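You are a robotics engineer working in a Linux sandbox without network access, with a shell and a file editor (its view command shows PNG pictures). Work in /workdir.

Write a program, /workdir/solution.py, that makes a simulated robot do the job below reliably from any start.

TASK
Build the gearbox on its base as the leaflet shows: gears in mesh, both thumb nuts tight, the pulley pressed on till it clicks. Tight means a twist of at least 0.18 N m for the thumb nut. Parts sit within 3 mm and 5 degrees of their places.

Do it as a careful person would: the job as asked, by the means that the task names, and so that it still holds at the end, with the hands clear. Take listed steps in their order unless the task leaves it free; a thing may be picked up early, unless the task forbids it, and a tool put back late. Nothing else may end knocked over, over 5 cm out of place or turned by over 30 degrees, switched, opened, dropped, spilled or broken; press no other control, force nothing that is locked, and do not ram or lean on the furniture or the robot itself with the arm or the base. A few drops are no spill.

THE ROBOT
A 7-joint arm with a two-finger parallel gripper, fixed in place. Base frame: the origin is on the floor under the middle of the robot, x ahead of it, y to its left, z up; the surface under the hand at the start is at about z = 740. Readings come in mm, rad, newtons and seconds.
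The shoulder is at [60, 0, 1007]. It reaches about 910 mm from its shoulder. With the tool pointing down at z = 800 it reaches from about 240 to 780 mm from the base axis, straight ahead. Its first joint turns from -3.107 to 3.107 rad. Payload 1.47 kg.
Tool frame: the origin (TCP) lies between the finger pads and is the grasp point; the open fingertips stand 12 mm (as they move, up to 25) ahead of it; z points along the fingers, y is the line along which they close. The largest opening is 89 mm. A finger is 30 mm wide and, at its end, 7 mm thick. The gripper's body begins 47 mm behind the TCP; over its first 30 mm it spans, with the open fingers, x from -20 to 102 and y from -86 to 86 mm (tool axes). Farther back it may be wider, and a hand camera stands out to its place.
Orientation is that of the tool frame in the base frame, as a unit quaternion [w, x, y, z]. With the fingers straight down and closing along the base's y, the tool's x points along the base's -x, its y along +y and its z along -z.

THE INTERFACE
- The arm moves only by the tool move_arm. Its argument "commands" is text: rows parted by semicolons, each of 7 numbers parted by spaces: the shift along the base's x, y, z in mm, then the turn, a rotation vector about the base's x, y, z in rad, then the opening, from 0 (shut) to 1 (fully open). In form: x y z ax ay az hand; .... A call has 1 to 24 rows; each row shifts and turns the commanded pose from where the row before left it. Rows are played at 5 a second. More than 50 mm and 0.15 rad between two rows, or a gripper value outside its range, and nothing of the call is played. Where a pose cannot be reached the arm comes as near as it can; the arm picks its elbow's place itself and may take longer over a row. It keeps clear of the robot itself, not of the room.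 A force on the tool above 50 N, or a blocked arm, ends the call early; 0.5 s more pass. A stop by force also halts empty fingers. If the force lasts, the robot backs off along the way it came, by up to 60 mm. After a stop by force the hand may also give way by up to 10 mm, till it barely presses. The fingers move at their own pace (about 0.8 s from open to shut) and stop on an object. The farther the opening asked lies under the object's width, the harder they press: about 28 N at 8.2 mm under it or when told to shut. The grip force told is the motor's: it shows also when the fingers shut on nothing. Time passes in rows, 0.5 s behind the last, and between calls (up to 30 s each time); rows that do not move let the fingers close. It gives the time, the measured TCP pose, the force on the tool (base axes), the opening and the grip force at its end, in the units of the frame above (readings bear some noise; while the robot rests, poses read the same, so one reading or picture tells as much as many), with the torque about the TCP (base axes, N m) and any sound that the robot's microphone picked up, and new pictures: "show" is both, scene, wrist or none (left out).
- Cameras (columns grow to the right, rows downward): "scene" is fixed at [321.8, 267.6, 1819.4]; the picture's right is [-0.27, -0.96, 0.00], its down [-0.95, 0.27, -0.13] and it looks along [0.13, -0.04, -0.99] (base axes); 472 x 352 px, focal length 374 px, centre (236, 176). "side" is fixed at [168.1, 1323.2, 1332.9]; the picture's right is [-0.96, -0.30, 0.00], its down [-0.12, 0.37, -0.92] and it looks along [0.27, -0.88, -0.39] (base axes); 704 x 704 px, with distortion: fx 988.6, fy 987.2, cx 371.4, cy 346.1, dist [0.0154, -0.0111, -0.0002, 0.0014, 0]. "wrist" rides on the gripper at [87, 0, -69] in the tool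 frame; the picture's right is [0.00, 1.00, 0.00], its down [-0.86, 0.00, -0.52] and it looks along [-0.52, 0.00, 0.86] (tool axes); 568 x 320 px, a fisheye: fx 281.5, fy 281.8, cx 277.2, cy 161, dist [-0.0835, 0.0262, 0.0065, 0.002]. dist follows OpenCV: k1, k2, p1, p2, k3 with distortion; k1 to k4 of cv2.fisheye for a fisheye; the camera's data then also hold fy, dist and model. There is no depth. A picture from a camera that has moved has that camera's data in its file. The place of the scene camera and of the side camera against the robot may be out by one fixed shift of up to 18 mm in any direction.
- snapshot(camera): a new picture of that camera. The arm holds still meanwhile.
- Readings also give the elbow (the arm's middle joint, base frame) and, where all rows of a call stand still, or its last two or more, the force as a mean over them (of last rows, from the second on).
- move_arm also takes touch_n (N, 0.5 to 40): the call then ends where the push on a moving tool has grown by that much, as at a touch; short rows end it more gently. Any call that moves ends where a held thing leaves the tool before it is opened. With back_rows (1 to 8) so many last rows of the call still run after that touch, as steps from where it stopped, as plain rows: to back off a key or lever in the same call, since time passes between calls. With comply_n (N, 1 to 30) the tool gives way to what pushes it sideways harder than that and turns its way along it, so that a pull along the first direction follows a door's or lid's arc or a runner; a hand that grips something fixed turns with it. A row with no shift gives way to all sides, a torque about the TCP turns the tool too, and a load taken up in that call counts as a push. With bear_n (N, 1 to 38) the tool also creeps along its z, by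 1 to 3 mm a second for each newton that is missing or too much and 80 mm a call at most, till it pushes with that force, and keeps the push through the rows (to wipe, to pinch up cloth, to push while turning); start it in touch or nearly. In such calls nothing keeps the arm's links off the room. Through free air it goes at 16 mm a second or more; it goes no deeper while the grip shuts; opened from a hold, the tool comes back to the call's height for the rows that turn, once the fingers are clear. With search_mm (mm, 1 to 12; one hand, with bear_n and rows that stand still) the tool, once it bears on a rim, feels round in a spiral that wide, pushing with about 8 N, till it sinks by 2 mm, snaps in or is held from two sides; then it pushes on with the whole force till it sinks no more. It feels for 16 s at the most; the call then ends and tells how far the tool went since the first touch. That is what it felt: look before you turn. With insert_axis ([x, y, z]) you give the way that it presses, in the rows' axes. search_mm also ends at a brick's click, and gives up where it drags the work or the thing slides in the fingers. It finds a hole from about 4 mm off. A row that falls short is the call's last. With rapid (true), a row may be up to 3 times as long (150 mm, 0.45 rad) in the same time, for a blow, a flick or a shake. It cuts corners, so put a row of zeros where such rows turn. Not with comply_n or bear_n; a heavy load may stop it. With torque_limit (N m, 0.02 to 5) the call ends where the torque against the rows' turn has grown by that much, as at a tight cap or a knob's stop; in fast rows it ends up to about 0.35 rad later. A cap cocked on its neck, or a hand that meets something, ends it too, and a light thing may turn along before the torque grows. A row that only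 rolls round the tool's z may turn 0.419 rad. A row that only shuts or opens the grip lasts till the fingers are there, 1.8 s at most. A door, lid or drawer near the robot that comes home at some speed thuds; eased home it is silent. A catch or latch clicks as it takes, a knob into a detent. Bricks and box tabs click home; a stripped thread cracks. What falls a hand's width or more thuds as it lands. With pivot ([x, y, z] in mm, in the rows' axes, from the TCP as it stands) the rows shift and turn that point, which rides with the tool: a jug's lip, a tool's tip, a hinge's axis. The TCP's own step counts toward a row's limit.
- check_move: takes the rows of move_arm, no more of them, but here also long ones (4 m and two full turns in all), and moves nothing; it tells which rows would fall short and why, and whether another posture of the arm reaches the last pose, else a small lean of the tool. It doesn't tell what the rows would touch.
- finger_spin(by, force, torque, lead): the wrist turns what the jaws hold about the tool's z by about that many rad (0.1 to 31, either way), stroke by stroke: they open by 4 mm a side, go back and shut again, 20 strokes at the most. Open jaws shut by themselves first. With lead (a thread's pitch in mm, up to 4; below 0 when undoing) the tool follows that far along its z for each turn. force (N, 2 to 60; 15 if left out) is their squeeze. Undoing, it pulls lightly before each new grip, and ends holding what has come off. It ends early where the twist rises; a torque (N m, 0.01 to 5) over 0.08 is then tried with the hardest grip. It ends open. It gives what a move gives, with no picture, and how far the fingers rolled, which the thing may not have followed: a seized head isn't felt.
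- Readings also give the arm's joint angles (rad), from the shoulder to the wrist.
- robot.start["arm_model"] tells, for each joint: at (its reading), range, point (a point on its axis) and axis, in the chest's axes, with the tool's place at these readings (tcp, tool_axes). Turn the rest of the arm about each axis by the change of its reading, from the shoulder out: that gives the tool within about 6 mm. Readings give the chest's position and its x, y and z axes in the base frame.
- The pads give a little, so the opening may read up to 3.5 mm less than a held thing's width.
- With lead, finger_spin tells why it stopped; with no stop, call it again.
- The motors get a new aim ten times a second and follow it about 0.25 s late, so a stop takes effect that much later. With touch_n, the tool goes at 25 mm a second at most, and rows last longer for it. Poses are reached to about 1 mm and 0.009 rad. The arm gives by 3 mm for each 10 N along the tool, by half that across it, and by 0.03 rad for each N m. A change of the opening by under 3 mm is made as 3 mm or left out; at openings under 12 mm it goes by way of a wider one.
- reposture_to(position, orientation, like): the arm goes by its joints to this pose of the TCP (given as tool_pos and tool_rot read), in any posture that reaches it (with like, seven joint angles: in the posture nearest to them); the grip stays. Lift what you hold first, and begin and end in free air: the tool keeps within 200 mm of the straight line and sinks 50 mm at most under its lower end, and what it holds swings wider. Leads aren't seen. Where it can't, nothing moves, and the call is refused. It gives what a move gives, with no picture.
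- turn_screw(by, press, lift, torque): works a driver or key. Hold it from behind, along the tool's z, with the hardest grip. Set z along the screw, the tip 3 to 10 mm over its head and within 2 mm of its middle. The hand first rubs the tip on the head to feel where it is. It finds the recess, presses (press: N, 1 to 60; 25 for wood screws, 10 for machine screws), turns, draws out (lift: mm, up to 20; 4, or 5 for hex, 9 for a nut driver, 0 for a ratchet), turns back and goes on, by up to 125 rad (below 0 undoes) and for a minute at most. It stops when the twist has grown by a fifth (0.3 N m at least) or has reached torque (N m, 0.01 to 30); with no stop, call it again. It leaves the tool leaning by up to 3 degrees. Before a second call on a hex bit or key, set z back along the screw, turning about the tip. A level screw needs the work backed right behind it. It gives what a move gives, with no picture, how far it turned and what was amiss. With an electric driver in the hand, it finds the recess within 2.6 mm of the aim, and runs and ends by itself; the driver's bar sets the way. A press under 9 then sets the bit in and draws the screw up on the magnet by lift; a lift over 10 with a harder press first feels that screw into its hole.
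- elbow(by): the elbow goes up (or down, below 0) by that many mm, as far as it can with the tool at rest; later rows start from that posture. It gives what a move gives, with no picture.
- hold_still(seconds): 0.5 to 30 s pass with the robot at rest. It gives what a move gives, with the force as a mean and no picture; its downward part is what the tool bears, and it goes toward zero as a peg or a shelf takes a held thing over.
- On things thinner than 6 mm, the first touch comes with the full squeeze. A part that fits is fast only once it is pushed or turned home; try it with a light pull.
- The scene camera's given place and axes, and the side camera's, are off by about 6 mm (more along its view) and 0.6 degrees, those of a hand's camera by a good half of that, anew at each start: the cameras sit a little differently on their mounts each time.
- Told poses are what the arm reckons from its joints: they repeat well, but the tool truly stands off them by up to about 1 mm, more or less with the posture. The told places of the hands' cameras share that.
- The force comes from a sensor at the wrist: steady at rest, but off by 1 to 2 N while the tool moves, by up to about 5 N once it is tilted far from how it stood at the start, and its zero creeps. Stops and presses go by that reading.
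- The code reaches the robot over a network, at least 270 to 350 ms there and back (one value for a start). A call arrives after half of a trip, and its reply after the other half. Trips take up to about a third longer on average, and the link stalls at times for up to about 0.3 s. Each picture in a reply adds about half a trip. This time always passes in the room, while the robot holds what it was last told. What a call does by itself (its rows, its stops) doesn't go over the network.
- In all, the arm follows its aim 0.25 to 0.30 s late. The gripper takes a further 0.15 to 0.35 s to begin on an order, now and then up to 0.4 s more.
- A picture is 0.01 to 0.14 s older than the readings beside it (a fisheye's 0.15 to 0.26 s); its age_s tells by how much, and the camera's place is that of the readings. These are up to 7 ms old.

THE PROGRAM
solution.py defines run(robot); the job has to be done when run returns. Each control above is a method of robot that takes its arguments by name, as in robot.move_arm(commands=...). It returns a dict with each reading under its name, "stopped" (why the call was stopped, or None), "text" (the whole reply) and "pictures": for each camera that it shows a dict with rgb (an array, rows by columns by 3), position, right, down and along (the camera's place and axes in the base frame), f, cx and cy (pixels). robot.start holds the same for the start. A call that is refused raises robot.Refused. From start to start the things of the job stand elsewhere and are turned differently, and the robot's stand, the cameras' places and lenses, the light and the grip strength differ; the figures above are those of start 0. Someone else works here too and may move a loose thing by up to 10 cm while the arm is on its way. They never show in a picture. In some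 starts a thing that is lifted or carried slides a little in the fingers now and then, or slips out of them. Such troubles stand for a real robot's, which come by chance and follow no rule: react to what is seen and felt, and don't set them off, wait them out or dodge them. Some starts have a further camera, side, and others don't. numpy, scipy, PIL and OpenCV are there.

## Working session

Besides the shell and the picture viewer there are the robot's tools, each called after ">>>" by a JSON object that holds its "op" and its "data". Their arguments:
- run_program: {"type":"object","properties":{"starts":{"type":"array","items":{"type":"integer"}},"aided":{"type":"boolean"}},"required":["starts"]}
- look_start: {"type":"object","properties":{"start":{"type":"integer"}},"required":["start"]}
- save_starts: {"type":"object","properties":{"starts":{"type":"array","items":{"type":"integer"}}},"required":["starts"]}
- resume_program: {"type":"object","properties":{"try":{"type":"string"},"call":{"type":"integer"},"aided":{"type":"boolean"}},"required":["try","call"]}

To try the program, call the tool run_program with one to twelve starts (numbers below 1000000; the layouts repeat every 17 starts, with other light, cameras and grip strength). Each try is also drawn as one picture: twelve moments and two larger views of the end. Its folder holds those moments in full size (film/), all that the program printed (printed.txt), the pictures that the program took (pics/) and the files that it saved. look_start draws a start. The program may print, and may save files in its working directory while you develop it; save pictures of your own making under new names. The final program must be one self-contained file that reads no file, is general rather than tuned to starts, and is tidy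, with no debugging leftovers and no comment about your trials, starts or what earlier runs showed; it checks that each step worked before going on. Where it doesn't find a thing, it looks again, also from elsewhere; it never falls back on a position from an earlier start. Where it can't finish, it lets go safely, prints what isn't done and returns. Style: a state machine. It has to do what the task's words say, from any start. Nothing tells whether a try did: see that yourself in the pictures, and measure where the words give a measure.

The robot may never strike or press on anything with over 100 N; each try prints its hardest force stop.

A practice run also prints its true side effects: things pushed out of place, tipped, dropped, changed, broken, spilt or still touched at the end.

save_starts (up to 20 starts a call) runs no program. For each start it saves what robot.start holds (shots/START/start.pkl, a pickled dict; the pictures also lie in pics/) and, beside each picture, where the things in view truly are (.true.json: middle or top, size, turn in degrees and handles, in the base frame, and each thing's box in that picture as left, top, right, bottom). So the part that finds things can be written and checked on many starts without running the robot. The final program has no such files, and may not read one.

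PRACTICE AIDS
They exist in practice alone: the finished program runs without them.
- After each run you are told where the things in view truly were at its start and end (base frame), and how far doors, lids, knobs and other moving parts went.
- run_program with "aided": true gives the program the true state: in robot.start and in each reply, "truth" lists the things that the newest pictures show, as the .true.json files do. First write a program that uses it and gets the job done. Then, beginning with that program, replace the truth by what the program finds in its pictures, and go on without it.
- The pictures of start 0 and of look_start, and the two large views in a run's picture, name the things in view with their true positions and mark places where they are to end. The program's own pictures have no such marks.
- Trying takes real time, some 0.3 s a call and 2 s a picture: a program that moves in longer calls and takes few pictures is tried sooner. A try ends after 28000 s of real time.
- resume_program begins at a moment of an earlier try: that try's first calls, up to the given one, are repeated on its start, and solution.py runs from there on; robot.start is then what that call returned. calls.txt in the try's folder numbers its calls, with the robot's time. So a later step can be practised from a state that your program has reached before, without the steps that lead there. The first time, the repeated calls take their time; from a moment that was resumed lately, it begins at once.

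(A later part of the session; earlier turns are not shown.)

```bash
cd /workdir; cat src/p2_shapes.py src/p4_bench.py
```

```text
# ---------------------------------------------------------------- the parts of the kit

HOLE_PITCH = 38.45
STUD_Y = 80.0
STUD_TOP = 63.3
BASE_HEIGHT = 22.0
BOARD_HEIGHT = 11.0
LEAFLET_SLOPE = 62 * DEG


@dataclass(frozen=True)
class Band:
    """A cylindrical section of a part. Teeth stand on it from `root` out to `radius`."""
    radius: float
    low: float
    high: float
    painted: bool = True
    teeth: int = 0
    root: float = 0.0


class Turned:
    """A round part, as a stack of bands along z from its foot."""

    def __init__(self, name, colour, bands, bore=0.0, rings=(), either_way=False, clarity=1.0):
        self.name, self.colour, self.bands = name, colour, bands
        self.bore, self.either_way, self.clarity = bore, either_way, clarity
        self.height, self.radius = bands[-1].high, max(b.radius for b in bands)
        self.middle = vec(0, 0, self.height / 2)
        painted = [b for b in bands if b.painted]
        areas = [b.radius * (b.high - b.low) for b in painted]
        self.heart = UP * np.average([(b.low + b.high) / 2 for b in painted], weights=areas)
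        self.paint_radius = max(6.0, np.average([b.radius for b in painted], weights=areas))
        rims = [(b.root or b.radius - 0.1, h) for b in bands for h in (b.low, b.high)]
        rims += [(bore, h) for h in (0, self.height) if bore] + list(rings)
        self.rims = joined([circle(r, h) for r, h in rims])
        self.solids = [cylinder(b.radius, b.low, b.high) for b in bands]
        self.paint = [cylinder((b.radius + (b.root or b.radius)) / 2, b.low, b.high) for b in painted]
        self.unpainted = [solid for solid, b in zip(self.solids, bands) if not b.painted] + [circle(*ring)[0] for ring in rings]
        self.skin = np.vstack([circle(r, h, spacing=3)[0] for b in bands for r, h in
                               [(b.radius, h) for h in np.linspace(b.low, b.high, 2 + int((b.high - b.low) / 6))]
                               + [(r, b.high) for r in np.arange(b.radius - 6, 3, -6)]])

    def outline(self, eye):
        edges = [self.rims]
        distance = norm(eye[:2])
        for band in self.bands:
            if distance > band.radius + 1 and band.high - band.low > 3 and not band.teeth:
                for side in (-1, 1):
                    flank = band.radius * compass(bearing_of(eye) + side * math.acos(band.radius / distance))
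                    edges.append(segment(flank + UP * band.low, flank + UP * band.high, 2 * norm(eye) / distance))
        points, tangents = joined(edges)
        shown = ~self.hides(points, eye)
        return points[shown], tangents[shown]

    def hides(self, points, eye):
        ray = eye - points
        nearest = -np.sum(points[:, :2] * ray[:, :2], 1) / (np.sum(ray[:, :2] ** 2, 1) + 1e-9)
        hidden = np.zeros(len(points), bool)
        for band in self.bands:
            a, b = ((h - points[:, 2]) / (ray[:, 2] + 1e-9) for h in (band.low + 0.05, band.high - 0.05))
            enter, leave = np.maximum(np.minimum(a, b), 0), np.minimum(np.maximum(a, b), 1)
            closest = points[:, :2] + np.clip(nearest, enter, leave)[:, None] * ray[:, :2]
            hidden |= (enter < leave) & (norm(closest) < band.radius - 0.25)
        return hidden


HOLES = [cylinder(12, -6, 6, (0, y * HOLE_PITCH)) for y in (-1, 0, 1)]


class Plate:
    """The bearing plate, lengthwise along y."""
    name, colour, either_way = "bearing plate", "blue", True
    height, radius, bore, clarity = 6.0, 96.0, 0.0, 1.0
    middle = heart = vec(0, 0, 3)
    bands, unpainted = [Band(28, 0, 6)], []
    solids = paint = [np.vstack([cylinder(8, 0, 6, (x, y)) for x in (-20, 20) for y in (-85, 85)])]
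    skin = grid(np.linspace(-28, 28, 11), np.linspace(-93, 93, 38), (0, 6))
    face = joined([circle(11.93, 0, (0, y * HOLE_PITCH)) for y in (-1, 0, 1)] + [circle(5.05, 0, (0, y * STUD_Y)) for y in (-1, 1)]
                  + rectangle(-28, 28, -92.8, 92.8, 0, corner=9))

    def outline(self, eye):
        return self.face[0] + UP * (5.8 if eye[2] > 3 else 0.2), self.face[1]

    def hides(self, points, eye):
        reach = (3 - points[:, 2:]) / (eye[2] - points[:, 2:])
        crossing = points + (eye - points) * reach
        return (reach[:, 0] > 0) & (abs(crossing[:, 0]) < 30) & (abs(crossing[:, 1]) < 95)


def shaft(length, middle, painted=False):
    """The bands of an 8 mm shaft with chamfered ends around its middle bands."""
    return [Band(3, 0, 1.5, painted), Band(4, 1.5, middle[0].low, painted), *middle,
            Band(4, middle[-1].high, length - 1.5, painted), Band(3, length - 1.5, length, painted)]


BEARING = Turned("flange bearing", "red", [Band(11, 0, 5), Band(14, 5, 13)], 4.5, [(r, 13.2) for r in (6.3, 9.2, 11.05)])
PINION = Turned("pinion shaft", "gold", shaft(78, [Band(14, 13, 25.5, teeth=12, root=9.6), Band(6, 25.5, 51, False)]), clarity=0.65)
PLAIN_SHAFT = Turned("plain shaft", "steel", shaft(70, [Band(7, 12, 13.8)], True), clarity=0.85)
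HEX_SHAFT = Turned("hex shaft", "black", shaft(84, [Band(8.5, 12, 13.8), Band(5.5, 13.8, 39.7)], True), clarity=0.8)
WIDE_SPACER = Turned("wide spacer", "green", [Band(9, 0, 12)], 7.0, either_way=True)
NARROW_SPACER = Turned("narrow spacer", "gold", [Band(7, 0, 12)], 4.3, either_way=True)
DOUBLE_GEAR = Turned("double gear", "white", [Band(28, 0, 10, teeth=26, root=23.1), Band(14, 10, 24, teeth=12, root=9.1)], 4.2)
OUTPUT_GEAR = Turned("output gear", "orange", [Band(28, 0, 10, teeth=26, root=23.1), Band(11, 10, 24)], 5.8)
STANDOFF = Turned("long standoff", "steel", [Band(7, 0, 48)], 4.3, either_way=True)
NUT = Turned("thumb nut", "gold", [Band(8.5, 0, 5), Band(14.1, 5, 15)], 4.45)
PULLEY = Turned("pulley", "black", [Band(16, 0, 15)], 4.6, either_way=True)
PLATE = Plate()


@dataclass(frozen=True)
class Step:
    """One step of the leaflet. Heights are those of the part's foot over the deck."""
    kind: object
    y: float
    seat: float
    mouth: float  # where it enters its hole or meets its shaft
    ledges: tuple = ()  # where flats or teeth have to line up
    mate: object = None  # the gear that it meshes with
    drive: float = 0.0  # how far it is screwed or pressed on from its seat

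    @property
    def home(self):
        return self.seat - self.drive


MOTOR, MIDDLE, WHEEL = HOLE_PITCH, 0.0, -HOLE_PITCH
STEPS = [
    *(Step(BEARING, y, -5, 0) for y in (MOTOR, MIDDLE, WHEEL)),
    Step(PINION, MOTOR, -4, 8), Step(PLAIN_SHAFT, MIDDLE, -4, 8), Step(HEX_SHAFT, WHEEL, -4, 8),
    Step(WIDE_SPACER, WHEEL, 10, 80), Step(DOUBLE_GEAR, MIDDLE, 10, 66, (20,), PINION),
    Step(NARROW_SPACER, MIDDLE, 34, 66), Step(OUTPUT_GEAR, WHEEL, 22, 80, (36, 34), DOUBLE_GEAR),
    *(Step(STANDOFF, y, 0, STUD_TOP) for y in (STUD_Y, -STUD_Y)),
    Step(PLATE, MIDDLE, 48, STUD_TOP),
    Step(BEARING, MOTOR, 49, 74), Step(BEARING, MIDDLE, 49, 66), Step(BEARING, WHEEL, 49, 80),
    *(Step(NUT, y, 61, STUD_TOP, drive=7) for y in (STUD_Y, -STUD_Y)),
    Step(PULLEY, WHEEL, 64.2, 80, drive=1.5),
]


@dataclass(eq=False)
class Part:
    kind: object
    pose: Frame
    score: float = 1.0

    @property
    def centre(self):
        return self.pose.out(self.kind.middle)

    @property
    def skin(self):
        return self.pose.out(self.kind.skin)

    @property
    def solids(self):
        return [self.pose.out(solid) for solid in self.kind.solids]

    def contains(self, point):
        x, y, z = self.pose.into(point)
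        if self.kind is PLATE:
            return abs(x) < 28 and abs(y) < 93 and 0 < z < 6
        return any(math.hypot(x, y) < b.radius + 2 and b.low - 2 < z < b.high + 2 for b in self.kind.bands)


class Gearbox:
    """The base with the parts built on it so far; x runs away from the label, y towards MOTOR."""
    middle = ORIGIN
    deck = joined([circle(11.93, 0, (0, y * HOLE_PITCH)) for y in (-1, 0, 1)] + rectangle(-28, 28, -92.8, 92.8, 0, corner=9))
    label = joined(rectangle(-43, -30.66, -100.1, 100.1, -11.7, spacing=1.5))
    bare = ([grid((-45, 45), (-105, 105), (-BASE_HEIGHT, -11.5)), grid((-28, 28), (-93, 93), (-12, 0))]
            + [cylinder(4, 0, STUD_TOP, (0, y)) for y in (-STUD_Y, STUD_Y)])
    coloured = [(bare[1], "blue"), (grid((-45, -28), (-105, 105), (-22, -9)), "gold"), (grid((28, 45), (-105, 105), (-22, -12)), "steel"),
                *((solid, "steel") for solid in bare[2:] + [grid((-45, 45), (y - 6, y + 6), (-22, -12)) for y in (-99, 99)])]

    def __init__(self):
        self.parts = []

    @property
    def solids(self):
        return self.bare + [solid for part in self.parts for solid in part.solids]

    def outline(self, eye):
        points, tangents = self.label
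        crossing = points + (eye - points) * (-points[:, 2:] / (eye[2] - points[:, 2:]))
        shown = (abs(crossing[:, 0]) > 29.5) | (abs(crossing[:, 1]) > 95)
        edges = [self.deck, (points[shown], tangents[shown])]
        for part in self.parts:
            points, tangents = joined(edges)
            shown = ~part.kind.hides(points - part.pose.p, eye - part.pose.p)
            edges = [(points[shown], tangents[shown])]
            if part.kind in (BEARING, PLATE):
                points, tangents = part.kind.outline(eye - part.pose.p)
                edges.append((points[::3] + part.pose.p, tangents[::3]))
        return joined(edges)


class Board:
    """One of the two boards that the parts are laid out on: one has a rack, the other rails and pegs."""
    middle = ORIGIN
    face = joined(rectangle(-120, 120, -100, 100, 0, spacing=6))
    slab = grid((-120, 120), (-100, 100), (-BOARD_HEIGHT, 0))
    rack = [grid((77, 107), (-92.5, 92.5), (0, 12.5))]
    rack_holes, standoff_pegs = grid([92], (-60, 0, 60), [1]), grid([92], (72, 24), [0])
    rails = [grid((-15, 55), (y - 5, y + 5), (0, 10)) for y in (-58, 58)]
    pegs = [(Turned("peg", "bench", [Band(radius, 0, height)]), Frame(vec(92, y, 0)))
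            for y, radius, height in ((72, 3.7, 15), (24, 3.7, 15), (-24, 3.4, 9), (-72, 5.5, 9))]

    def outline(self, eye):
        return self.face


BOARD = Board()


# ---------------------------------------------------------------- what is known of the bench

class Terrain:
    """The height of everything on the bench, also grown sideways by several margins."""

    def __init__(self, area, ground, solids):
        self.area, self.heights = area, np.full(area.shape, TABLE_Z, np.float32)
        for solid in sorted(solids, key=lambda points: points[:, 2].max()):
            area.cover(self.heights, solid, solid[:, 2].max())
        self.heights = np.maximum(self.heights, ground)
        self.grown = {}

    def gaps(self, points, margin):
        """How far each point is above the highest thing within `margin` of it."""
        if margin not in self.grown:
            self.grown[margin] = cv2.dilate(self.heights, disc(margin))
        return points[..., 2] - self.area.read(self.grown[margin], points)


class Bench:
    """The gearbox, the loose parts and the things that the hand has to keep off."""

    def __init__(self, base):
        self.base, self.gearbox = base, Gearbox()
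        self.loose = []
        self.area = Map(base.p, 420, 700, 1.0)
        self.ground = np.full(self.area.shape, TABLE_Z, np.float32)
        self.boards, self.hints, self.cloths, self.leaflet = [], [], [], None

    @property
    def built(self):
        return [Part(part.kind, self.base @ part.pose) for part in self.gearbox.parts]

    def terrain(self, without=None):
        solids = self.boards + self.cloths + [self.base.out(solid) for solid in self.gearbox.solids]
        return Terrain(self.area, self.ground, solids + [s for part in self.loose if part is not without for s in part.solids])

    def over_base(self, points, margin):
        return np.any(np.all(abs(self.base.into(points))[..., :2] < vec(28, 93) + margin, -1))

    def levels_at(self, spot):
        """The heights that a part may rest at: the gearbox has ledges all the way up."""
        return np.r_[LEVELS, self.base.p[2] + np.arange(9, 82, 9)] if self.over_base(spot, 25) else LEVELS

    def is_covered(self, part):
        top = part.skin[:, 2].max()
        return any(np.any((norm((other.skin - part.centre)[:, :2]) < min(part.kind.radius, 28)) & (other.skin[:, 2] > top - 2))
                   for other in self.loose if other is not part and other.centre[2] > part.centre[2])

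    def roomy_spots(self, terrain):
        """Two spots of bare bench amid the kit that have much room around them."""
        amid = np.zeros(self.area.shape, np.uint8)
        self.area.cover(amid, np.vstack(self.boards + [part.skin for part in self.loose] + [self.base.out(circle(110, 0)[0])]), 1)
        room = amid * cv2.distanceTransform((terrain.heights < TABLE_Z + 1).view(np.uint8), cv2.DIST_L2, 3)
        cells = grid(np.arange(-200, 151, 10), np.arange(-400, 401, 10), [0]) + (*self.base.p[:2], TABLE_Z)
        merit = np.minimum(self.area.read(room, cells), 70) - 0.1 * norm(cells - self.base.out((-60, 0, 0)))
        first = cells[merit.argmax()]
        return first, cells[np.argmax(merit - 100 * (norm(cells - first) < 60))]

    def chart(self, views):
        """Finds the boards, the leaflet and the cloths in views of the whole bench."""
        area = Map(self.area.corner + (420, 700), 420, 700, 4.0)
        white, red, teal = (area.share(views, colour, TABLE_Z) for colour in ("white", "red", "teal"))
        self.chart_boards(views, area, area.share(views, "board", TABLE_Z + BOARD_HEIGHT))

        cloth = cv2.morphologyEx((red + teal > 0.4).astype(np.uint8), cv2.MORPH_CLOSE, disc(2))
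        self.cloths = [np.vstack([np.c_[patch[:, 0, ::-1] * area.cell + area.corner, np.full(len(patch), TABLE_Z + z)] for z in (0, 40)])
                       for patch in patches_of(cv2.dilate(cv2.erode(cloth, disc(7)), disc(9)))]

        pose, contrast = area.match([(white, 0, 60, -210, 210)], np.arange(-45, 45, 1.5) * DEG, TABLE_Z)
        if contrast > 0.12:
            self.leaflet = pose
            x, y, _ = pose.into(self.area.at(TABLE_Z)).T
            self.ground.flat = TABLE_Z + np.clip(2 * (x + 20), 0, 285) * (abs(y) < 220)

    def chart_boards(self, views, area, brown):
        self.boards, self.hints = [], []
        pale = area.share(views, "bench", TABLE_Z + 23) - area.share(views, "board", TABLE_Z + 23)
        brown = cv2.morphologyEx((brown > 0.4).astype(np.float32), cv2.MORPH_CLOSE, disc(5))
        for _ in range(2):
            pose, contrast = area.match([(brown, -120, 120, -100, 100)], np.arange(-45, 45, 2) * DEG, TABLE_Z + BOARD_HEIGHT)
            if contrast < 0.2:
                return
            near, shifts = nearest_views(views, pose.p, 6), grid(np.arange(-40, 41, 2), np.arange(-40, 41, 2), [0])
            pose, _ = max((sweep(BOARD, pose.moved(turn=UP * turn * DEG), near, shifts) for turn in range(-5, 6)), key=lambda fit: fit[1])
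            pose, _ = fit_pose(BOARD, pose, near, SLIDING)
            area.cover(brown, pose.out(BOARD.slab * 1.1), 0)
            racked = area.read(pale, pose.out(grid((85, 99), np.arange(-80, 81, 5), [0]))).mean() > -0.1
            self.boards += [pose.out(solid) for solid in [BOARD.slab] + (BOARD.rack if racked else BOARD.rails)]
            for peg, place in () if racked else BOARD.pegs:
                found, _ = sweep(peg, pose @ place, best_views(views, pose.out(place.p)), shifts[norm(shifts) < 25] / 2)
                self.boards += Part(peg, found).solids
            self.hints += list(pose.out(BOARD.rack_holes if racked else BOARD.standoff_pegs))

    def explain_known(self, views, parts):
        for solid, colour in self.gearbox.coloured:
            explain(views, [self.base.out(solid)], colour)
        for part in parts + self.built:
            explain(views, part.solids, part.kind.colour)
        explain(views, [pose.out(hole) for pose in [self.base] + [p.pose for p in parts if p.kind is PLATE] for hole in HOLES], "black")
        explain(views, self.cloths, "green")
        if self.leaflet:
            tiles = grid(np.arange(0, 300, 50), np.arange(-212, 212, 53), [0])
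            explain(views, [self.leaflet.out((tile + grid((0, 50), (0, 53), [0])) @ rot(Y * LEAFLET_SLOPE)) for tile in tiles], "green")

    def missing(self, kinds):
        return list((Counter(kinds) - Counter(part.kind for part in self.loose)).elements())

    def take_stock(self, views, kinds, centre, half_x, half_y, least):
        """Checks the loose parts around the centre and looks for those of `kinds` that are missing."""
        for part in [part for part in self.loose if np.all(abs(part.centre - centre)[:2] < (half_x - 15, half_y - 15))]:
            if refine(part.kind, part.pose, best_views(views, part.centre)).score < max(LIKELY, 0.7 * part.score):
                self.loose.remove(part)
        self.explain_known(views, self.loose)
        area, hints = Map(centre, half_x, half_y, 3.0), [hint for hint in self.hints if not any(part.contains(hint) for part in self.loose)]
        clear = self.area.read(self.ground, area.xy) < TABLE_Z + 20
        self.loose += find_parts(views, area, clear, self.missing(kinds), hints, self.levels_at, least)
```

```bash
cd /workdir; cat src/p5_arm.py src/p6_plan.py; cat dev/drops.py dev/trace.py dev/load.py
```

```text
# ---------------------------------------------------------------- moving the arm

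SHOULDER = vec(60, 0, 1007)
UPPER_ARM, FOREARM, FOREARM_KINK = 297.7, 351.2, 12.75 * DEG
WRIST_OFFSET, TOOL_LENGTH = 76.0, 247.0


class Dropped(Exception):
    """The part has left the fingers."""


class Bumped(Exception):
    """The arm was stopped where the way should have been free."""


def azimuth(point):
    return bearing_of(point - SHOULDER)


def heading_of(pose):
    """The tool's heading, counted so that the last joint stays away from its ends."""
    outward = azimuth(pose.p)
    return outward + wrap(bearing_of(swing(pose.axis, -UP) @ pose.R[:, 0]) - outward)


def wrist_posture(p, R):
    """For tool poses and a raised elbow: the wrist's place from the shoulder and its three angles."""
    x, y, z = np.moveaxis(R, -1, 0)
    flange = p - TOOL_LENGTH * z - SHOULDER
    forearm = unit(flange * (1, 1, 0))
    for _ in range(6):
        offset = unit(forearm - z * dot(forearm, z)[..., None])
        wrist = flange - WRIST_OFFSET * offset
        span, outward = norm(wrist)[..., None], unit(wrist * (1, 1, 0))
        fold = np.arccos(np.clip((FOREARM ** 2 + span ** 2 - UPPER_ARM ** 2) / (2 * FOREARM * span), -1, 1))
        slope = np.arcsin(wrist[..., 2:] / span) - fold - FOREARM_KINK
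        forearm = np.cos(slope) * outward + np.sin(slope) * UP
    side = np.cross(UP, outward)
    return (wrist, np.arctan2(dot(z, side), dot(z, np.cross(side, forearm))), np.arccos(np.clip(dot(forearm, z), -1, 1)),
            np.arctan2(-dot(offset, y), dot(offset, x)))


def strain(p, R):
    """How awkward tool poses are: 0 when easy, infinite when out of reach or near a flip of the wrist."""
    wrist, twist, bend, roll = wrist_posture(p, R)
    excess = np.maximum([(norm(wrist) - 605) / 27, (280 - norm(wrist)) / 55, (abs(twist) / DEG - 50) / 35,
                         (42 - bend / DEG) / 18, (abs(roll) / DEG - 110) / 35], 0)
    return np.where(excess.max(0) < 1, np.sum(excess ** 2, 0), math.inf)


class Arm:
    """Turns goal poses into rows, and keeps track of the pose that the motors were last told."""

    def __init__(self, robot):
        self.robot, self.mount = robot, NOMINAL_MOUNT
        self.load_width, self.sounds = None, []
        self.adopt(robot.start)

    def note(self, reply):
        self.reply = reply
        self.pose = Frame(vec(*reply["tool_pos"]), Rotation.from_quat(np.roll(reply["tool_rot"], -1)).as_matrix())
        self.opening = float(reply["opening"])
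        self.force, self.twist = vec(*reply["contact_force"]), reply["torque"][2]
        self.sounds += [reply["heard"]] if reply.get("heard") else []

    def adopt(self, reply):
        """Takes over from wherever one of the robot's own motions has left the arm."""
        self.note(reply)
        self.aim, self.grip, self.heading = self.pose, self.opening, azimuth(self.pose.p) - reply["joint angles"][6]
        self.resync()

    def view(self):
        reply = self.reply if self.reply.get("pictures") else self.robot.snapshot(camera="wrist")
        picture = reply["pictures"]["wrist"]
        axes = Rotation.from_matrix(np.column_stack([picture[k] for k in ("right", "down", "along")])).as_matrix()
        return View(picture, Frame(self.pose.p, axes @ NOMINAL_MOUNT.R.T), self.opening, self.mount)

    def path(self, goals, step=40.0):
        """Poses, with their headings, at most one row apart from the aim through the goals."""
        poses = [(self.aim, self.heading)]
        for goal in goals:
            start, heading = poses[-1]
            a = np.r_[start.p, rotvec(swing(-UP, start.axis)), heading]
            b = np.r_[goal.p, rotvec(swing(-UP, goal.axis)), heading_of(goal)]
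            count = max(1, math.ceil(norm((b - a)[:3]) / step), math.ceil((norm((b - a)[3:6]) + abs(b - a)[6]) / 0.14))
            for x in np.linspace(a, b, count + 1)[1:]:
                poses.append((Frame(x[:3], rot(x[3:6]) @ tool_axes(x[6])), x[6]))
        return poses

    def rows(self, poses):
        grip = float(np.clip(self.grip / FULL_OPENING, 0, 1))
        return "; ".join(" ".join(f"{v:.5f}" for v in (*(b.p - a.p), *rotvec(b.R @ a.R.T), grip))
                         for (a, _), (b, _) in zip(poses, poses[1:]))

    def move(self, *goals, grip=None, step=40.0, rest=0, look=False, **options):
        """Goes through the goals; with a force option, tells whether it got to the end without a stop."""
        self.grip = self.grip if grip is None else grip
        poses = self.path(goals, step)
        poses += poses[-1:] * max(rest, 2 * look, not goals)
        for first in range(0, len(poses) - 1, 24):
            leg = poses[first:first + 25]
            show = "wrist" if look and first + 25 >= len(poses) else "none"
            self.note(self.robot.move_arm(commands=self.rows(leg), show=show, **options))
            self.aim, self.heading = leg[-1]
            shortfall = norm(self.pose.p - self.aim.p)
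            stopped = self.reply["stopped"] or shortfall > 20
            if stopped or norm(self.force) < 4:
                self.resync(1.0 if stopped or shortfall > 2 else 0.3)
            if self.load_width and self.opening < self.load_width - 3:
                raise Dropped
            if "left the tool" in str(stopped) and not self.load_width and len(goals) <= 1:
                return self.move(*goals, step=step, rest=rest, look=look, **options)
            if stopped and not options:
                raise Bumped
            if stopped:
                return False
        return True

    def resync(self, gain=1.0):
        self.aim = self.aim.moved(gain * (self.pose.p - self.aim.p), gain * rotvec(self.pose.R @ self.aim.R.T))
        self.heading += wrap(heading_of(self.aim) - self.heading)

    def is_twisted(self):
        joints = self.reply["joint angles"]
        return abs(joints[2]) > 0.7 or abs(joints[4]) > 1.6 or joints[5] < 0

    def straighten(self):
        """Brings the elbow up and the wrist to its plain posture; the tool has to be high in free air."""
        with contextlib.suppress(self.robot.Refused):
            self.adopt(self.robot.elbow(by=300))
            if self.is_twisted():
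                wrist, *angles = wrist_posture(self.pose.p, self.pose.R)
                like = [azimuth(wrist + SHOULDER), 0.0, 0.0, 1.5, *map(float, angles)]
                self.adopt(self.robot.reposture_to(position=list(self.reply["tool_pos"]), orientation=list(self.reply["tool_rot"]), like=like))
                self.adopt(self.robot.elbow(by=300))


# ---------------------------------------------------------------- planning grips and ways

VIEW_HEIGHT = 235.0
SPINS = np.array([rot(UP * angle * DEG) for angle in range(0, 360, 10)])
PICK_ROOMS = ((5.0, 5, 0.0), (3.0, 3, 0.8), (2.0, 1, 3.0))  # play inside the fingers, margin around them, cost
PLACE_ROOMS = ((4.0, 4, 0.0), (2.5, 2, 0.8))


def box_skin(box, spacing):
    points = grid(*(np.linspace(low, high, 1 + math.ceil((high - low) / s)) for low, high, s in zip(*box, spacing)))
    return points[np.any((points == box[0]) | (points == box[1]), 1)]


BODY = np.vstack([box_skin(box, (13, 13, 25)) for box in (
    ((-25, -52, -83), (25, 52, -47)), ((-37, -52, -152), (37, 52, -83)), ((-55, -18, -119), (-37, 18, -83)),
    ((75, -13, -100), (108, 13, -68)), ((37, -6, -122), (75, 6, -92)))]
    + [circle(radius, z, spacing=14)[0] for radius, z in ((53, -175), (60, -200), (75, -230), (75, -260), (75, -290))])


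@lru_cache(maxsize=64)
def finger_points(opening):
    boxes = finger_boxes(opening)
    points = np.vstack([box_skin(box, (5.4, 7, 10)) for box in boxes[:2]] + [box_skin(box, (10, 9, 16)) for box in boxes[2:]])
    return np.vstack([points, points * (1, -1, 1)])


def headroom(terrain, p, R, opening, margin):
    """How far tool poses could sink before the hand comes too close to something."""
    fingers, body = (p[..., None, :] + points @ np.swapaxes(R, -1, -2) for points in (finger_points(opening), BODY))
    return np.minimum(terrain.gaps(fingers, margin).min(-1) - 1.2, terrain.gaps(body, 8).min(-1) - 4)


@dataclass(eq=False)
class Grip:
    """A way to hold a part: its pose in the tool frame and its width between the pads."""
    held: Frame
    width: float
    cost: float = 0.0


@dataclass(eq=False)
class Goal:
    """A pose that a part has or is to have; it may be let go up to `drop` above it."""
    pose: Frame
    easy_tilt: float
    rooms: tuple = PLACE_ROOMS
    cost: float = 0.0
    drop: float = 0.0
    final: bool = False
    snags: tuple = ()  # tool poses that have failed

    def tilt_cost(self, tilt):
        return tilt / self.easy_tilt * (0.4 + 0.8 * tilt / self.easy_tilt)


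@dataclass(eq=False)
class Reach:
    """A tool pose that has a gripped part at a goal, and the opening that there is room for."""
    goal: Goal
    tool: Frame
    opening: float
    drop: float
    cost: float


def contact(band, held, width):
    """The points, 0.5 mm apart, where a band's axis runs between the pads well clear of their edges."""
    line = held.out(grid((-2, 2), [0], np.arange(band.low + 0.25, band.high, 0.5))).reshape(2, -1, 3)
    return line.mean(0)[np.all((abs(line[..., 0]) < 15) & (abs(tip_reach(width) - 18 - line[..., 2]) < 18), 0)]


@lru_cache(maxsize=None)
def grips_for(kind):
    """The firm grips on a part's bands, with the fingers at any slant to its axis, and from end to end."""
    grips = {}
    slants = [sign * s * DEG for s in (0, 10, 20, 30, 45, 60, 75, 90, 105, 120, 135, 150, 165, 180) for sign in (1, -1)]
    for band in (b for b in kind.bands if b.high - b.low >= 6):
        width, length = 2 * band.radius, band.high - band.low
        wider = kind.skin[(norm(kind.skin[:, :2]) > band.radius + 0.3) & (kind is not PLATE)]
        anchors = np.linspace(band.low + 3, band.high - 3, math.ceil(length / 7))
        for slant, anchor, x, depth in itertools.product(slants, anchors, (0, -6, 6, -11, 11), (1.5, 3, 4.5, 6, 9)):
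            R = rot(Y * (math.pi + slant))
            held = Frame(vec(x, 0, tip_reach(width) - depth) - anchor * R[:, 2], R)
            line, others = contact(band, held, width), held.out(wider)
            fouled = np.any((abs(others[:, 1]) > band.radius) & (abs(others[:, 0]) < 17.5) & (others[:, 2] < tip_reach(width) + 1.2))
            if len(line) >= 7 and not fouled and held.out(kind.skin)[:, 2].min() > -30:
                cost = 16 / min(len(line), 44) + 0.7 * (line[:, 0].mean() / 10) ** 2 + 0.3 / (tip_reach(width) - line[:, 2].min())
                grips[(round(slant / DEG) % 360, *np.round(held.p))] = Grip(held, width, cost)
    if kind is PLATE:
        return [Grip(grip.held @ Frame(ORIGIN, across), grip.width, grip.cost) for grip in grips.values() for across in SPINS[9::18]]
    endwise = (Frame(vec(x, kind.height / 2, tip_reach(kind.height) - 2.5), rot(X * math.pi / 2)) for x in (0, -11, 11))
    return list(grips.values()) + [Grip(held, kind.height, 4.0) for held in endwise]


def best_reach(kind, grip, goal, terrain, limit=math.inf):
    """The cheapest turn about the part's axis that has the hand clear of everything; None if over the limit."""
    R = goal.pose.R @ (SPINS[:1] if kind is PLATE else SPINS) @ grip.held.R.T
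    p = goal.pose.p - R @ grip.held.p
    tilt, roll = np.arccos(np.clip(-R[:, 2, 2], -1, 1)), np.arcsin(np.clip(R[:, 2, 1], -1, 1))
    cost = goal.cost + np.where(tilt < 70 * DEG, goal.tilt_cost(tilt) + (roll / 0.45) ** 2, math.inf) + 0.02 * (1 - R[:, 1, 0])
    if goal.final:
        cost += 0.6 * (R[:, :, 1] @ goal.pose.R[:, 1]) ** 2
    for snag in goal.snags:
        cost += 2.5 * np.exp(-(norm(p - snag.p) / 30) ** 2 - (norm(np.cross(R[:, :, 1], snag.R[:, 1])) / 0.35) ** 2
                             - (norm(R[:, :, 2] - snag.axis) / 0.7) ** 2)
    if cost.min() < limit:
        cost += strain(p, R)
    best = None
    for play, margin, squeeze in goal.rooms:
        turns = np.flatnonzero(cost + squeeze < limit)
        if len(turns):
            opening = min(grip.width + 2 * play, FULL_OPENING)
            spare = headroom(terrain, p[turns] + R[turns, :, 2] * max(0, tip_reach(grip.width) - tip_reach(opening)), R[turns], opening, margin)
            drop = np.maximum(-spare, 0)
            tightness = 0.2 * np.sqrt(np.maximum(1.5 - spare, 0)) + 0.25 * np.clip(1 - spare / 14, 0, 1)
            total = np.where(drop <= goal.drop, cost[turns] + squeeze + tightness, math.inf)
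            i = total.argmin()
            if total[i] < limit:
                best, limit = Reach(goal, Frame(p[turns[i]], R[turns[i]]), opening, drop[i], total[i]), total[i]
    return best


def best_place(kind, grip, goals, terrain, limit=math.inf):
    best = None
    for goal in goals:
        if least_cost(grip, goal) < limit:
            best = best_reach(kind, grip, goal, terrain, limit) or best
            limit = best.cost if best else limit
    return best


def least_cost(grip, goal):
    return goal.cost + goal.tilt_cost(abs(goal.pose.tilt + grip.held.tilt - math.pi))


@dataclass(eq=False)
class Plan:
    part: Part
    grip: Grip
    pick: Reach
    place: Reach
    cost: float


def plan_transfer(part, goals, terrain, snags):
    """The cheapest way to pick the part up and bring it to one of the goals, or None."""
    start = Goal(part.pose, 35 * DEG, PICK_ROOMS, snags=snags)
    best, limit = None, 30.0
    ranked = [(grip.cost + least_cost(grip, start), min(least_cost(grip, goal) for goal in goals), grip) for grip in grips_for(part.kind)]
    for before, after, grip in sorted(ranked, key=lambda entry: entry[0] + entry[1]):
        if before + after > limit - 0.05:
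            break
        pick = best_reach(part.kind, grip, start, terrain, limit - grip.cost - after)
        place = pick and best_place(part.kind, grip, goals, terrain, limit - grip.cost - pick.cost)
        if place:
            limit = grip.cost + pick.cost + place.cost
            best = Plan(part, grip, pick, place, limit)
    return best


def resting_goals(part, spots):
    """Poses in which to leave a part at these spots for a better grip: upright or nearly, or else lying."""
    kind = part.kind
    toppling = math.atan2(kind.bands[0].radius, kind.middle[2])
    tilts = [(0.0, 5.0)] * (toppling > 0.2) + [(min(0.55 * toppling, 0.5), 5.5)] * (toppling > 0.5) + [(math.pi / 2, 11.0)]
    goals = []
    for spot, (tilt, cost) in itertools.product(spots, tilts[:1] if kind is PLATE else tilts):
        for direction in np.arange(8 if tilt else 1) * math.pi / 4:
            R = rot(tilt * compass(direction))
            pose = Frame(spot - (R @ kind.middle) * (1, 1, 0) - UP * (kind.skin @ R[2]).min(), R)
            goals += [Goal(way, 45 * DEG, cost=cost) for way in both_ways(kind, pose)]
    return goals


def both_ways(kind, pose):
    return [pose, upended(kind, pose)] if kind.either_way and kind is not PLATE and pose.tilt < 1.5 else [pose]


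def viewpoint(terrain, spot, heading):
    """A tool pose close to this heading with the camera over the spot, or as near to it as there is room."""
    options = grid(np.arange(0, 301, 30), np.arange(-180, 180, 15) * DEG, vec(20, 35) * DEG)
    R = np.array([tool_axes(heading + turn, pitch) for _, turn, pitch in options])
    p = vec(*spot[:2], TABLE_Z + VIEW_HEIGHT) + np.outer(options[:, 0], unit(vec(480 - spot[0], -spot[1], 0))) - R @ NOMINAL_MOUNT.p
    cost = abs(options) @ (1 / 25, 1, 2) + strain(p, R) + 100 * (headroom(terrain, p, R, FULL_OPENING, 8) < 8)
    return Frame(p[cost.argmin()], R[cost.argmin()])


def way_over(terrain, arm, goal, cloud, floor):
    """Poses that take these points of the tool frame straight up, over everything and down to the goal."""
    level = [pose for pose, _ in arm.path([Frame(vec(*goal.p[:2], arm.aim.p[2]), goal.R)], 30)]
    points = np.array([pose.out(cloud) for pose in level])
    rise = np.maximum(15 - terrain.gaps(points, 20), floor - points[..., 2]).max(1)
    rise = np.maximum.reduce([rise, np.r_[0, rise[:-1]], np.r_[rise[1:], goal.p[2] - arm.aim.p[2]]])
    rise = np.minimum(np.maximum.accumulate(rise), np.maximum.accumulate(rise[::-1])[::-1])
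    way = [pose.moved(UP * up) for pose, up in zip(level, rise)]
    return way[:1] * int(rise[0] > 5) + way + way[-1:] * int(way[-1].p[2] > goal.p[2] + 5) + [goal]


import random as _random
_carry, _dropped, _rng = Builder.carry, set(), _random.Random()
DROP_SHARE, DROP_STEPS = 0.6, range(19)


def _drop_carry(b):
    n = len(STEPS) - len(b.todo)
    if not _dropped:
        _rng.seed(repr(b.bench.base.p))
    if n not in _dropped and n in DROP_STEPS and _rng.random() < DROP_SHARE:
        def move_arm(commands, **kw):
            del b.robot.move_arm
            rows = [r.split() for r in commands.split(";")]
            rows += [["0"] * 7] * 2
            k = _rng.randrange(0, len(rows) - 2)
            for r in rows[k:]:
                r[6] = f"{(b.arm.opening + 3.5) / 88.8:.3f}"
            b.robot.move_arm(commands="; ".join(" ".join(r) for r in rows[:min(24, k + 3)]))
            return dict(b.robot.move_arm(commands="0 0 0 0 0 0 0"), stopped="INJECTED: the held thing left the tool")
        b.robot.move_arm = move_arm
    _dropped.add(n)
    return _carry(b)


Builder.carry = _drop_carry
Builder.spin = lambda b: State.ADVANCE


import time as _time, os as _os, traceback as _tb
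np.set_printoptions(precision=1, suppress=True, linewidth=250)
_out = open("trace.txt", "w", buffering=1)


def _truth(b, kind, near):
    T = [t for t in b.arm.reply.get("truth") or [] if t["name"] == kind.name]
    t = min(T, key=lambda t: norm(vec(*t["centre"]) - near)) if T else None
    return f" |true {vec(*t['centre']) - near} T{t['tilt']}" if t and norm(vec(*t["centre"]) - near) < 40 else ""


def _detail(b, name, before):
    a = b.arm
    if name == "calibrate" and b.bench:
        return f"base {b.bench.base.p} mount {a.mount.p - NOMINAL_MOUNT.p} J{vec(*a.reply['joint angles'])}"
    if name in ("survey", "search"):
        miss = b.bench.missing(b.kinds_due)
        return f"missing {[k.name for k in miss]} " + " ".join(f"{p.kind.name[:9]}:{p.score:.2f}" + (f"T{p.pose.tilt / DEG:.0f}" if p.pose.tilt > .03 else "") for p in b.bench.loose if p.score < .55 or p.pose.tilt > .03)
    if name in ("choose", "measure") and b.plan:
        p = b.plan
        s = f"{p.part.kind.name} {p.part.centre - b.bench.base.p} T{p.part.pose.tilt / DEG:.0f} s{p.part.score:.2f}"
        if name == "choose":
            return s + f" J3 {a.reply['joint angles'][2]:.1f}"
        return s + f" c{p.cost:.1f} w{p.grip.width} sl{180 - p.grip.held.tilt / DEG:.0f} h{heading_of(p.pick.tool) / DEG:.0f} t{180 - p.pick.tool.tilt / DEG:.0f} o{p.pick.opening} {p.place.goal.final}" + _truth(b, p.part.kind, p.part.centre)
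    if name == "approach":
        return f"shift {b.plan.pick.tool.p - before['pick']} " + " ".join(f"{p.score:.2f}/T{p.pose.tilt / DEG:.0f}/z{p.pose.p[2]:.1f}" for p in FITS[-2:])
    if name == "grasp":
        return f"opening {a.opening} F{a.force}"
    if name == "align" and b.grip:
        h, m = before["held"], b.kind.middle
        return (f"dheld {b.grip.held.out(m) - h.out(m)} dbase {b.bench.base.p - before['base']}/{BASEFITS[-1]:.2f} turn {b.turn / DEG:.1f} "
                + " ".join(f"{a.pose.into(p.centre) - h.out(m)}{math.asin(np.cross(h.axis, p.pose.axis @ a.pose.R)[1]) / DEG:.0f}/{p.score:.2f}" for p in FITS[:2])
                + _truth(b, b.kind, (a.pose @ b.grip.held).out(m)))
    if name in ("insert", "hop", "mesh") and b.grip:
        return f"h {b.height():.1f}/{b.step.seat + b.place.drop:.1f} F{a.force - b.tare} off{b.offset} turn {b.turn / DEG:.1f} stops {sum(bool(r['stopped']) for r in LOG[before['n']:])}"
    if name == "verify":
        p = best_of(FITS)
        return f"z {b.bench.base.into(p.pose.p)[2] - b.step.seat:.1f} s{p.score:.2f} views {sum(bool(r['pictures']) for r in LOG[before['n']:])}" + _truth(b, b.step.kind, b.bench.base.out((0, b.step.y, b.step.seat + b.step.kind.middle[2])))
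    if name == "spin":
        return " ".join(f"{r['fingers rolled']}:{r['tool_pos'][2]}:{(r['stopped'] or '')[:40]}" for r in LOG[before["n"]:] if r["call"] == "finger_spin")
    if name == "recover":
        return f"last {b.last_seen - b.bench.base.p if b.last_seen is not None else None}"
    if name == "tighten":
        return " ".join(str(r["torque"][2]) for r in LOG[before["n"]:][-30:])
    if name == "press":
        return " ".join(f"{r['kw'].get('bear_n')}:{r['tool_pos'][2]}:{r.get('heard')}" for r in LOG[before["n"]:])
    return ""


FITS = []
BASEFITS = []
_fit_pose = fit_pose


def fit_pose(shape, *a, **k):
    r = _fit_pose(shape, *a, **k)
    if isinstance(shape, Gearbox):
        BASEFITS.append(r[1])
    return r


def _probe(b):
    arm = b.arm
    for step in STEPS[-3:-1]:
        b.todo = [step]
        b.robot.tag = "probe"
        b.terrain = b.bench.terrain()
        b.travel(b.over_seat(90, 28), grip=38)
        arm.move(b.over_seat(63.5, 28), rest=2)
        zero = arm.twist
        arm.move(grip=0)
        T = []
        for i in range(9):
            arm.move(arm.aim.moved(turn=UP * 6 * DEG))
            T.append(round(arm.twist - zero, 3))
        print("PROBE", T, file=_out)
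        arm.move(grip=38)
        b.back_off()


_fit_part = fit_part


def fit_part(*a, **k):
    FITS.append(_fit_part(*a, **k))
    return FITS[-1]


def _wrap(name):
    f = getattr(Builder, name)

    def g(b):
        b.robot.tag = f"{len(STEPS) - len(b.todo)} {name}"
        FITS.clear()
        if (len(LOG) > 1000 or _os.path.exists("/workdir/STOP") or _os.path.exists("STOP")) and name != "finish":
            print("ABORT", file=_out)
            return State.FINISH
        before = dict(n=len(LOG), pick=b.plan and b.plan.pick.tool.p, held=b.grip and b.grip.held, base=b.bench and b.bench.base.p)
        head, t = f"{b.arm.reply['time']:5.0f} #{len(LOG):<4} {b.robot.tag:12}", _time.process_time()
        SNAP.append(dict(n=len(LOG), name=name, step=len(STEPS) - len(b.todo), mount=(b.arm.mount.p, b.arm.mount.R), wood=b.wood,
                         base=b.bench and (b.bench.base.p, b.bench.base.R), held=b.grip and (b.grip.held.p, b.grip.held.R),
                         part=b.plan and (b.kind.name, b.plan.part.pose.p, b.plan.part.pose.R),
                         loose=b.bench and [(p.kind.name, p.pose.p, p.pose.R) for p in b.bench.loose]))
        try:
            r = f(b)
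        except Exception as e:
            print(head, "EXC", repr(e), b.arm.reply["stopped"], b.arm.force, b.arm.opening, file=_out)
            raise
        odd = {str(x.get("heard")) for x in LOG[before["n"]:] if x.get("heard")} | {x["stopped"][:90] for x in LOG[before["n"]:] if x.get("stopped") and "as was asked" not in x["stopped"] and "twist" not in x["stopped"]}
        t = _time.process_time() - t
        try:
            d = _detail(b, name, before)
        except Exception as e:
            d = repr(e)
        print(head, "->" + r.name[:6], d, odd or "", f"cpu{t:.0f}" if t > 3 else "", file=_out)
        return r
    setattr(Builder, name, g)


SNAP = []
for _s in State:
    if _s is not State.END:
        _wrap(_s.name.lower())


def main(robot):
    import pickle
    try:
        b = Builder(robot)
        b.run()
        print("END", len(LOG), "calls", b.flaws, len(b.todo), "left", file=_out)
        if not b.todo and _os.path.exists("/workdir/PROBE"):
            _probe(b)
    except Exception:
        _tb.print_exc(file=_out)
        raise
    finally:
        pickle.dump(SNAP, open("snap.pkl", "wb"))
import sys,glob,pickle,time,json
sys.path.insert(0,'/workdir/dev')
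from mosaic import mosaic
exec(compile(''.join(open(f).read() for f in sorted(glob.glob('/workdir/src/p*.py'))),'SRC','exec'))
np.set_printoptions(precision=2,suppress=True,linewidth=200)
def mkview(r,mount=NOMINAL_MOUNT):
    p=r['pictures']['wrist']
    C=Rotation.from_matrix(np.array([p['right'],p['down'],p['along']]).T).as_matrix()
    return View(p,Frame(vec(*r['tool_pos']),C@NOMINAL_MOUNT.R.T),r['opening'],mount)
def overlay(v,sets,centre=None,h=60,s=3):
    im=np.clip(v.image,0,255).astype(np.uint8)[...,::-1].copy()
    if centre is None: o=np.zeros(2); 
    else:
        c=np.round(v.project(vec(*centre))).astype(int); c=np.clip(c,-100,700);o=c-h
        im=cv2.copyMakeBorder(im,400,600,400,400,cv2.BORDER_CONSTANT)[o[1]+400:o[1]+400+2*h,o[0]+400:o[0]+400+2*h]
    im=cv2.resize(im,None,fx=s,fy=s,interpolation=cv2.INTER_CUBIC)
    for k,P in enumerate(sets):
        if len(P):
            for q in (v.project(P)-o+.5)*s-.5:
                if abs(q).max()<5000: cv2.circle(im,(int(round(q[0])),int(round(q[1]))),1 if s>2 else 0,[(0,255,0),(255,0,255),(255,255,0)][k%3],-1)
    return im
def loadlog(n,st=None):
    d=glob.glob('/workdir/runs/%03d_*'%n+('' if st is None else 'start%d'%st))[0]
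    L=pickle.load(open(d+'/log.pkl','rb'))
    for r in L:
        for p in (r.get('pictures') or {}).values():
            if 'png' in p: p['rgb']=cv2.imdecode(p.pop('png'),-1)
    return L
def haspic(r): return 'wrist' in (r.get('pictures') or {})

SURVEYS=[(4,17),(4,18),(4,19)]+[(5,s) for s in (3,4,5,7,8,9,10,11,12,33)]
def truth(st):
    seen={}
    for c in ['scene','wrist','side']:
        for t in json.load(open(f'/workdir/shots/{st%17}/pics/000_{c}.true.json'))['things']: seen[(t['name'],tuple(t['centre']))]=t
    return list(seen.values())
def survey(st):
    n=dict((s,n) for n,s in SURVEYS)[st];c=pickle.load(open('/workdir/dev/cal.pkl','rb'))[st]
    return Frame(*c[:2]),[mkview(r,Frame(*c[2:])) for r in loadlog(n,st) if r['tag']=='survey' and haspic(r)]
BYNAME={k.name:k for k in (BEARING,PINION,PLAIN_SHAFT,HEX_SHAFT,WIDE_SPACER,NARROW_SPACER,DOUBLE_GEAR,OUTPUT_GEAR,STANDOFF,NUT,PULLEY,PLATE)}
def ortho(V,c,z,hx,hy,s=1):
    P=grid(np.arange(-hx,hx,1/s)+c[0],np.arange(-hy,hy,1/s)+c[1],[z]).reshape(int(2*hx*s),int(2*hy*s),3)
    out=np.zeros(P.shape,np.float32);best=np.full(P.shape[:2],1e9)
    for v in V:
        d=norm((P-v.camera.p)[...,:2]);k=v.sees(P)&(d<best);out[k]=v.sample(v.project(P))[k];best[k]=d[k]
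    return np.clip(out,0,255).astype(np.uint8)[...,::-1].copy()
def snaps(n,st): return pickle.load(open('/workdir/runs/%03d_start%d/snap.pkl'%(n,st),'rb'))
def state_views(L,S,k):
    """views taken in the k-th state"""
    s=S[k]; e=S[k+1]['n'] if k+1<len(S) else len(L)
    return [name_colours(mkview(r,Frame(*s['mount'])),s['wood']) for r in L[s['n']:e] if haspic(r)]
def bench_at(L,S,k):
    s=S[k]; b=Bench(Frame(*S[1]['base'])); b.chart(state_views(L,S,1)); b.base=Frame(*s['base'])
    b.loose=[Part(BYNAME[n],Frame(p,R)) for n,p,R in s['loose']]
    b.gearbox.parts=[Part(t.kind,Frame(vec(0,t.y,t.home))) for t in STEPS[:s['step']]]
    return b
def at(S,n,name=None): return next(k for k,s in enumerate(S) if s['n']>=n and name in (None,s['name']))
```

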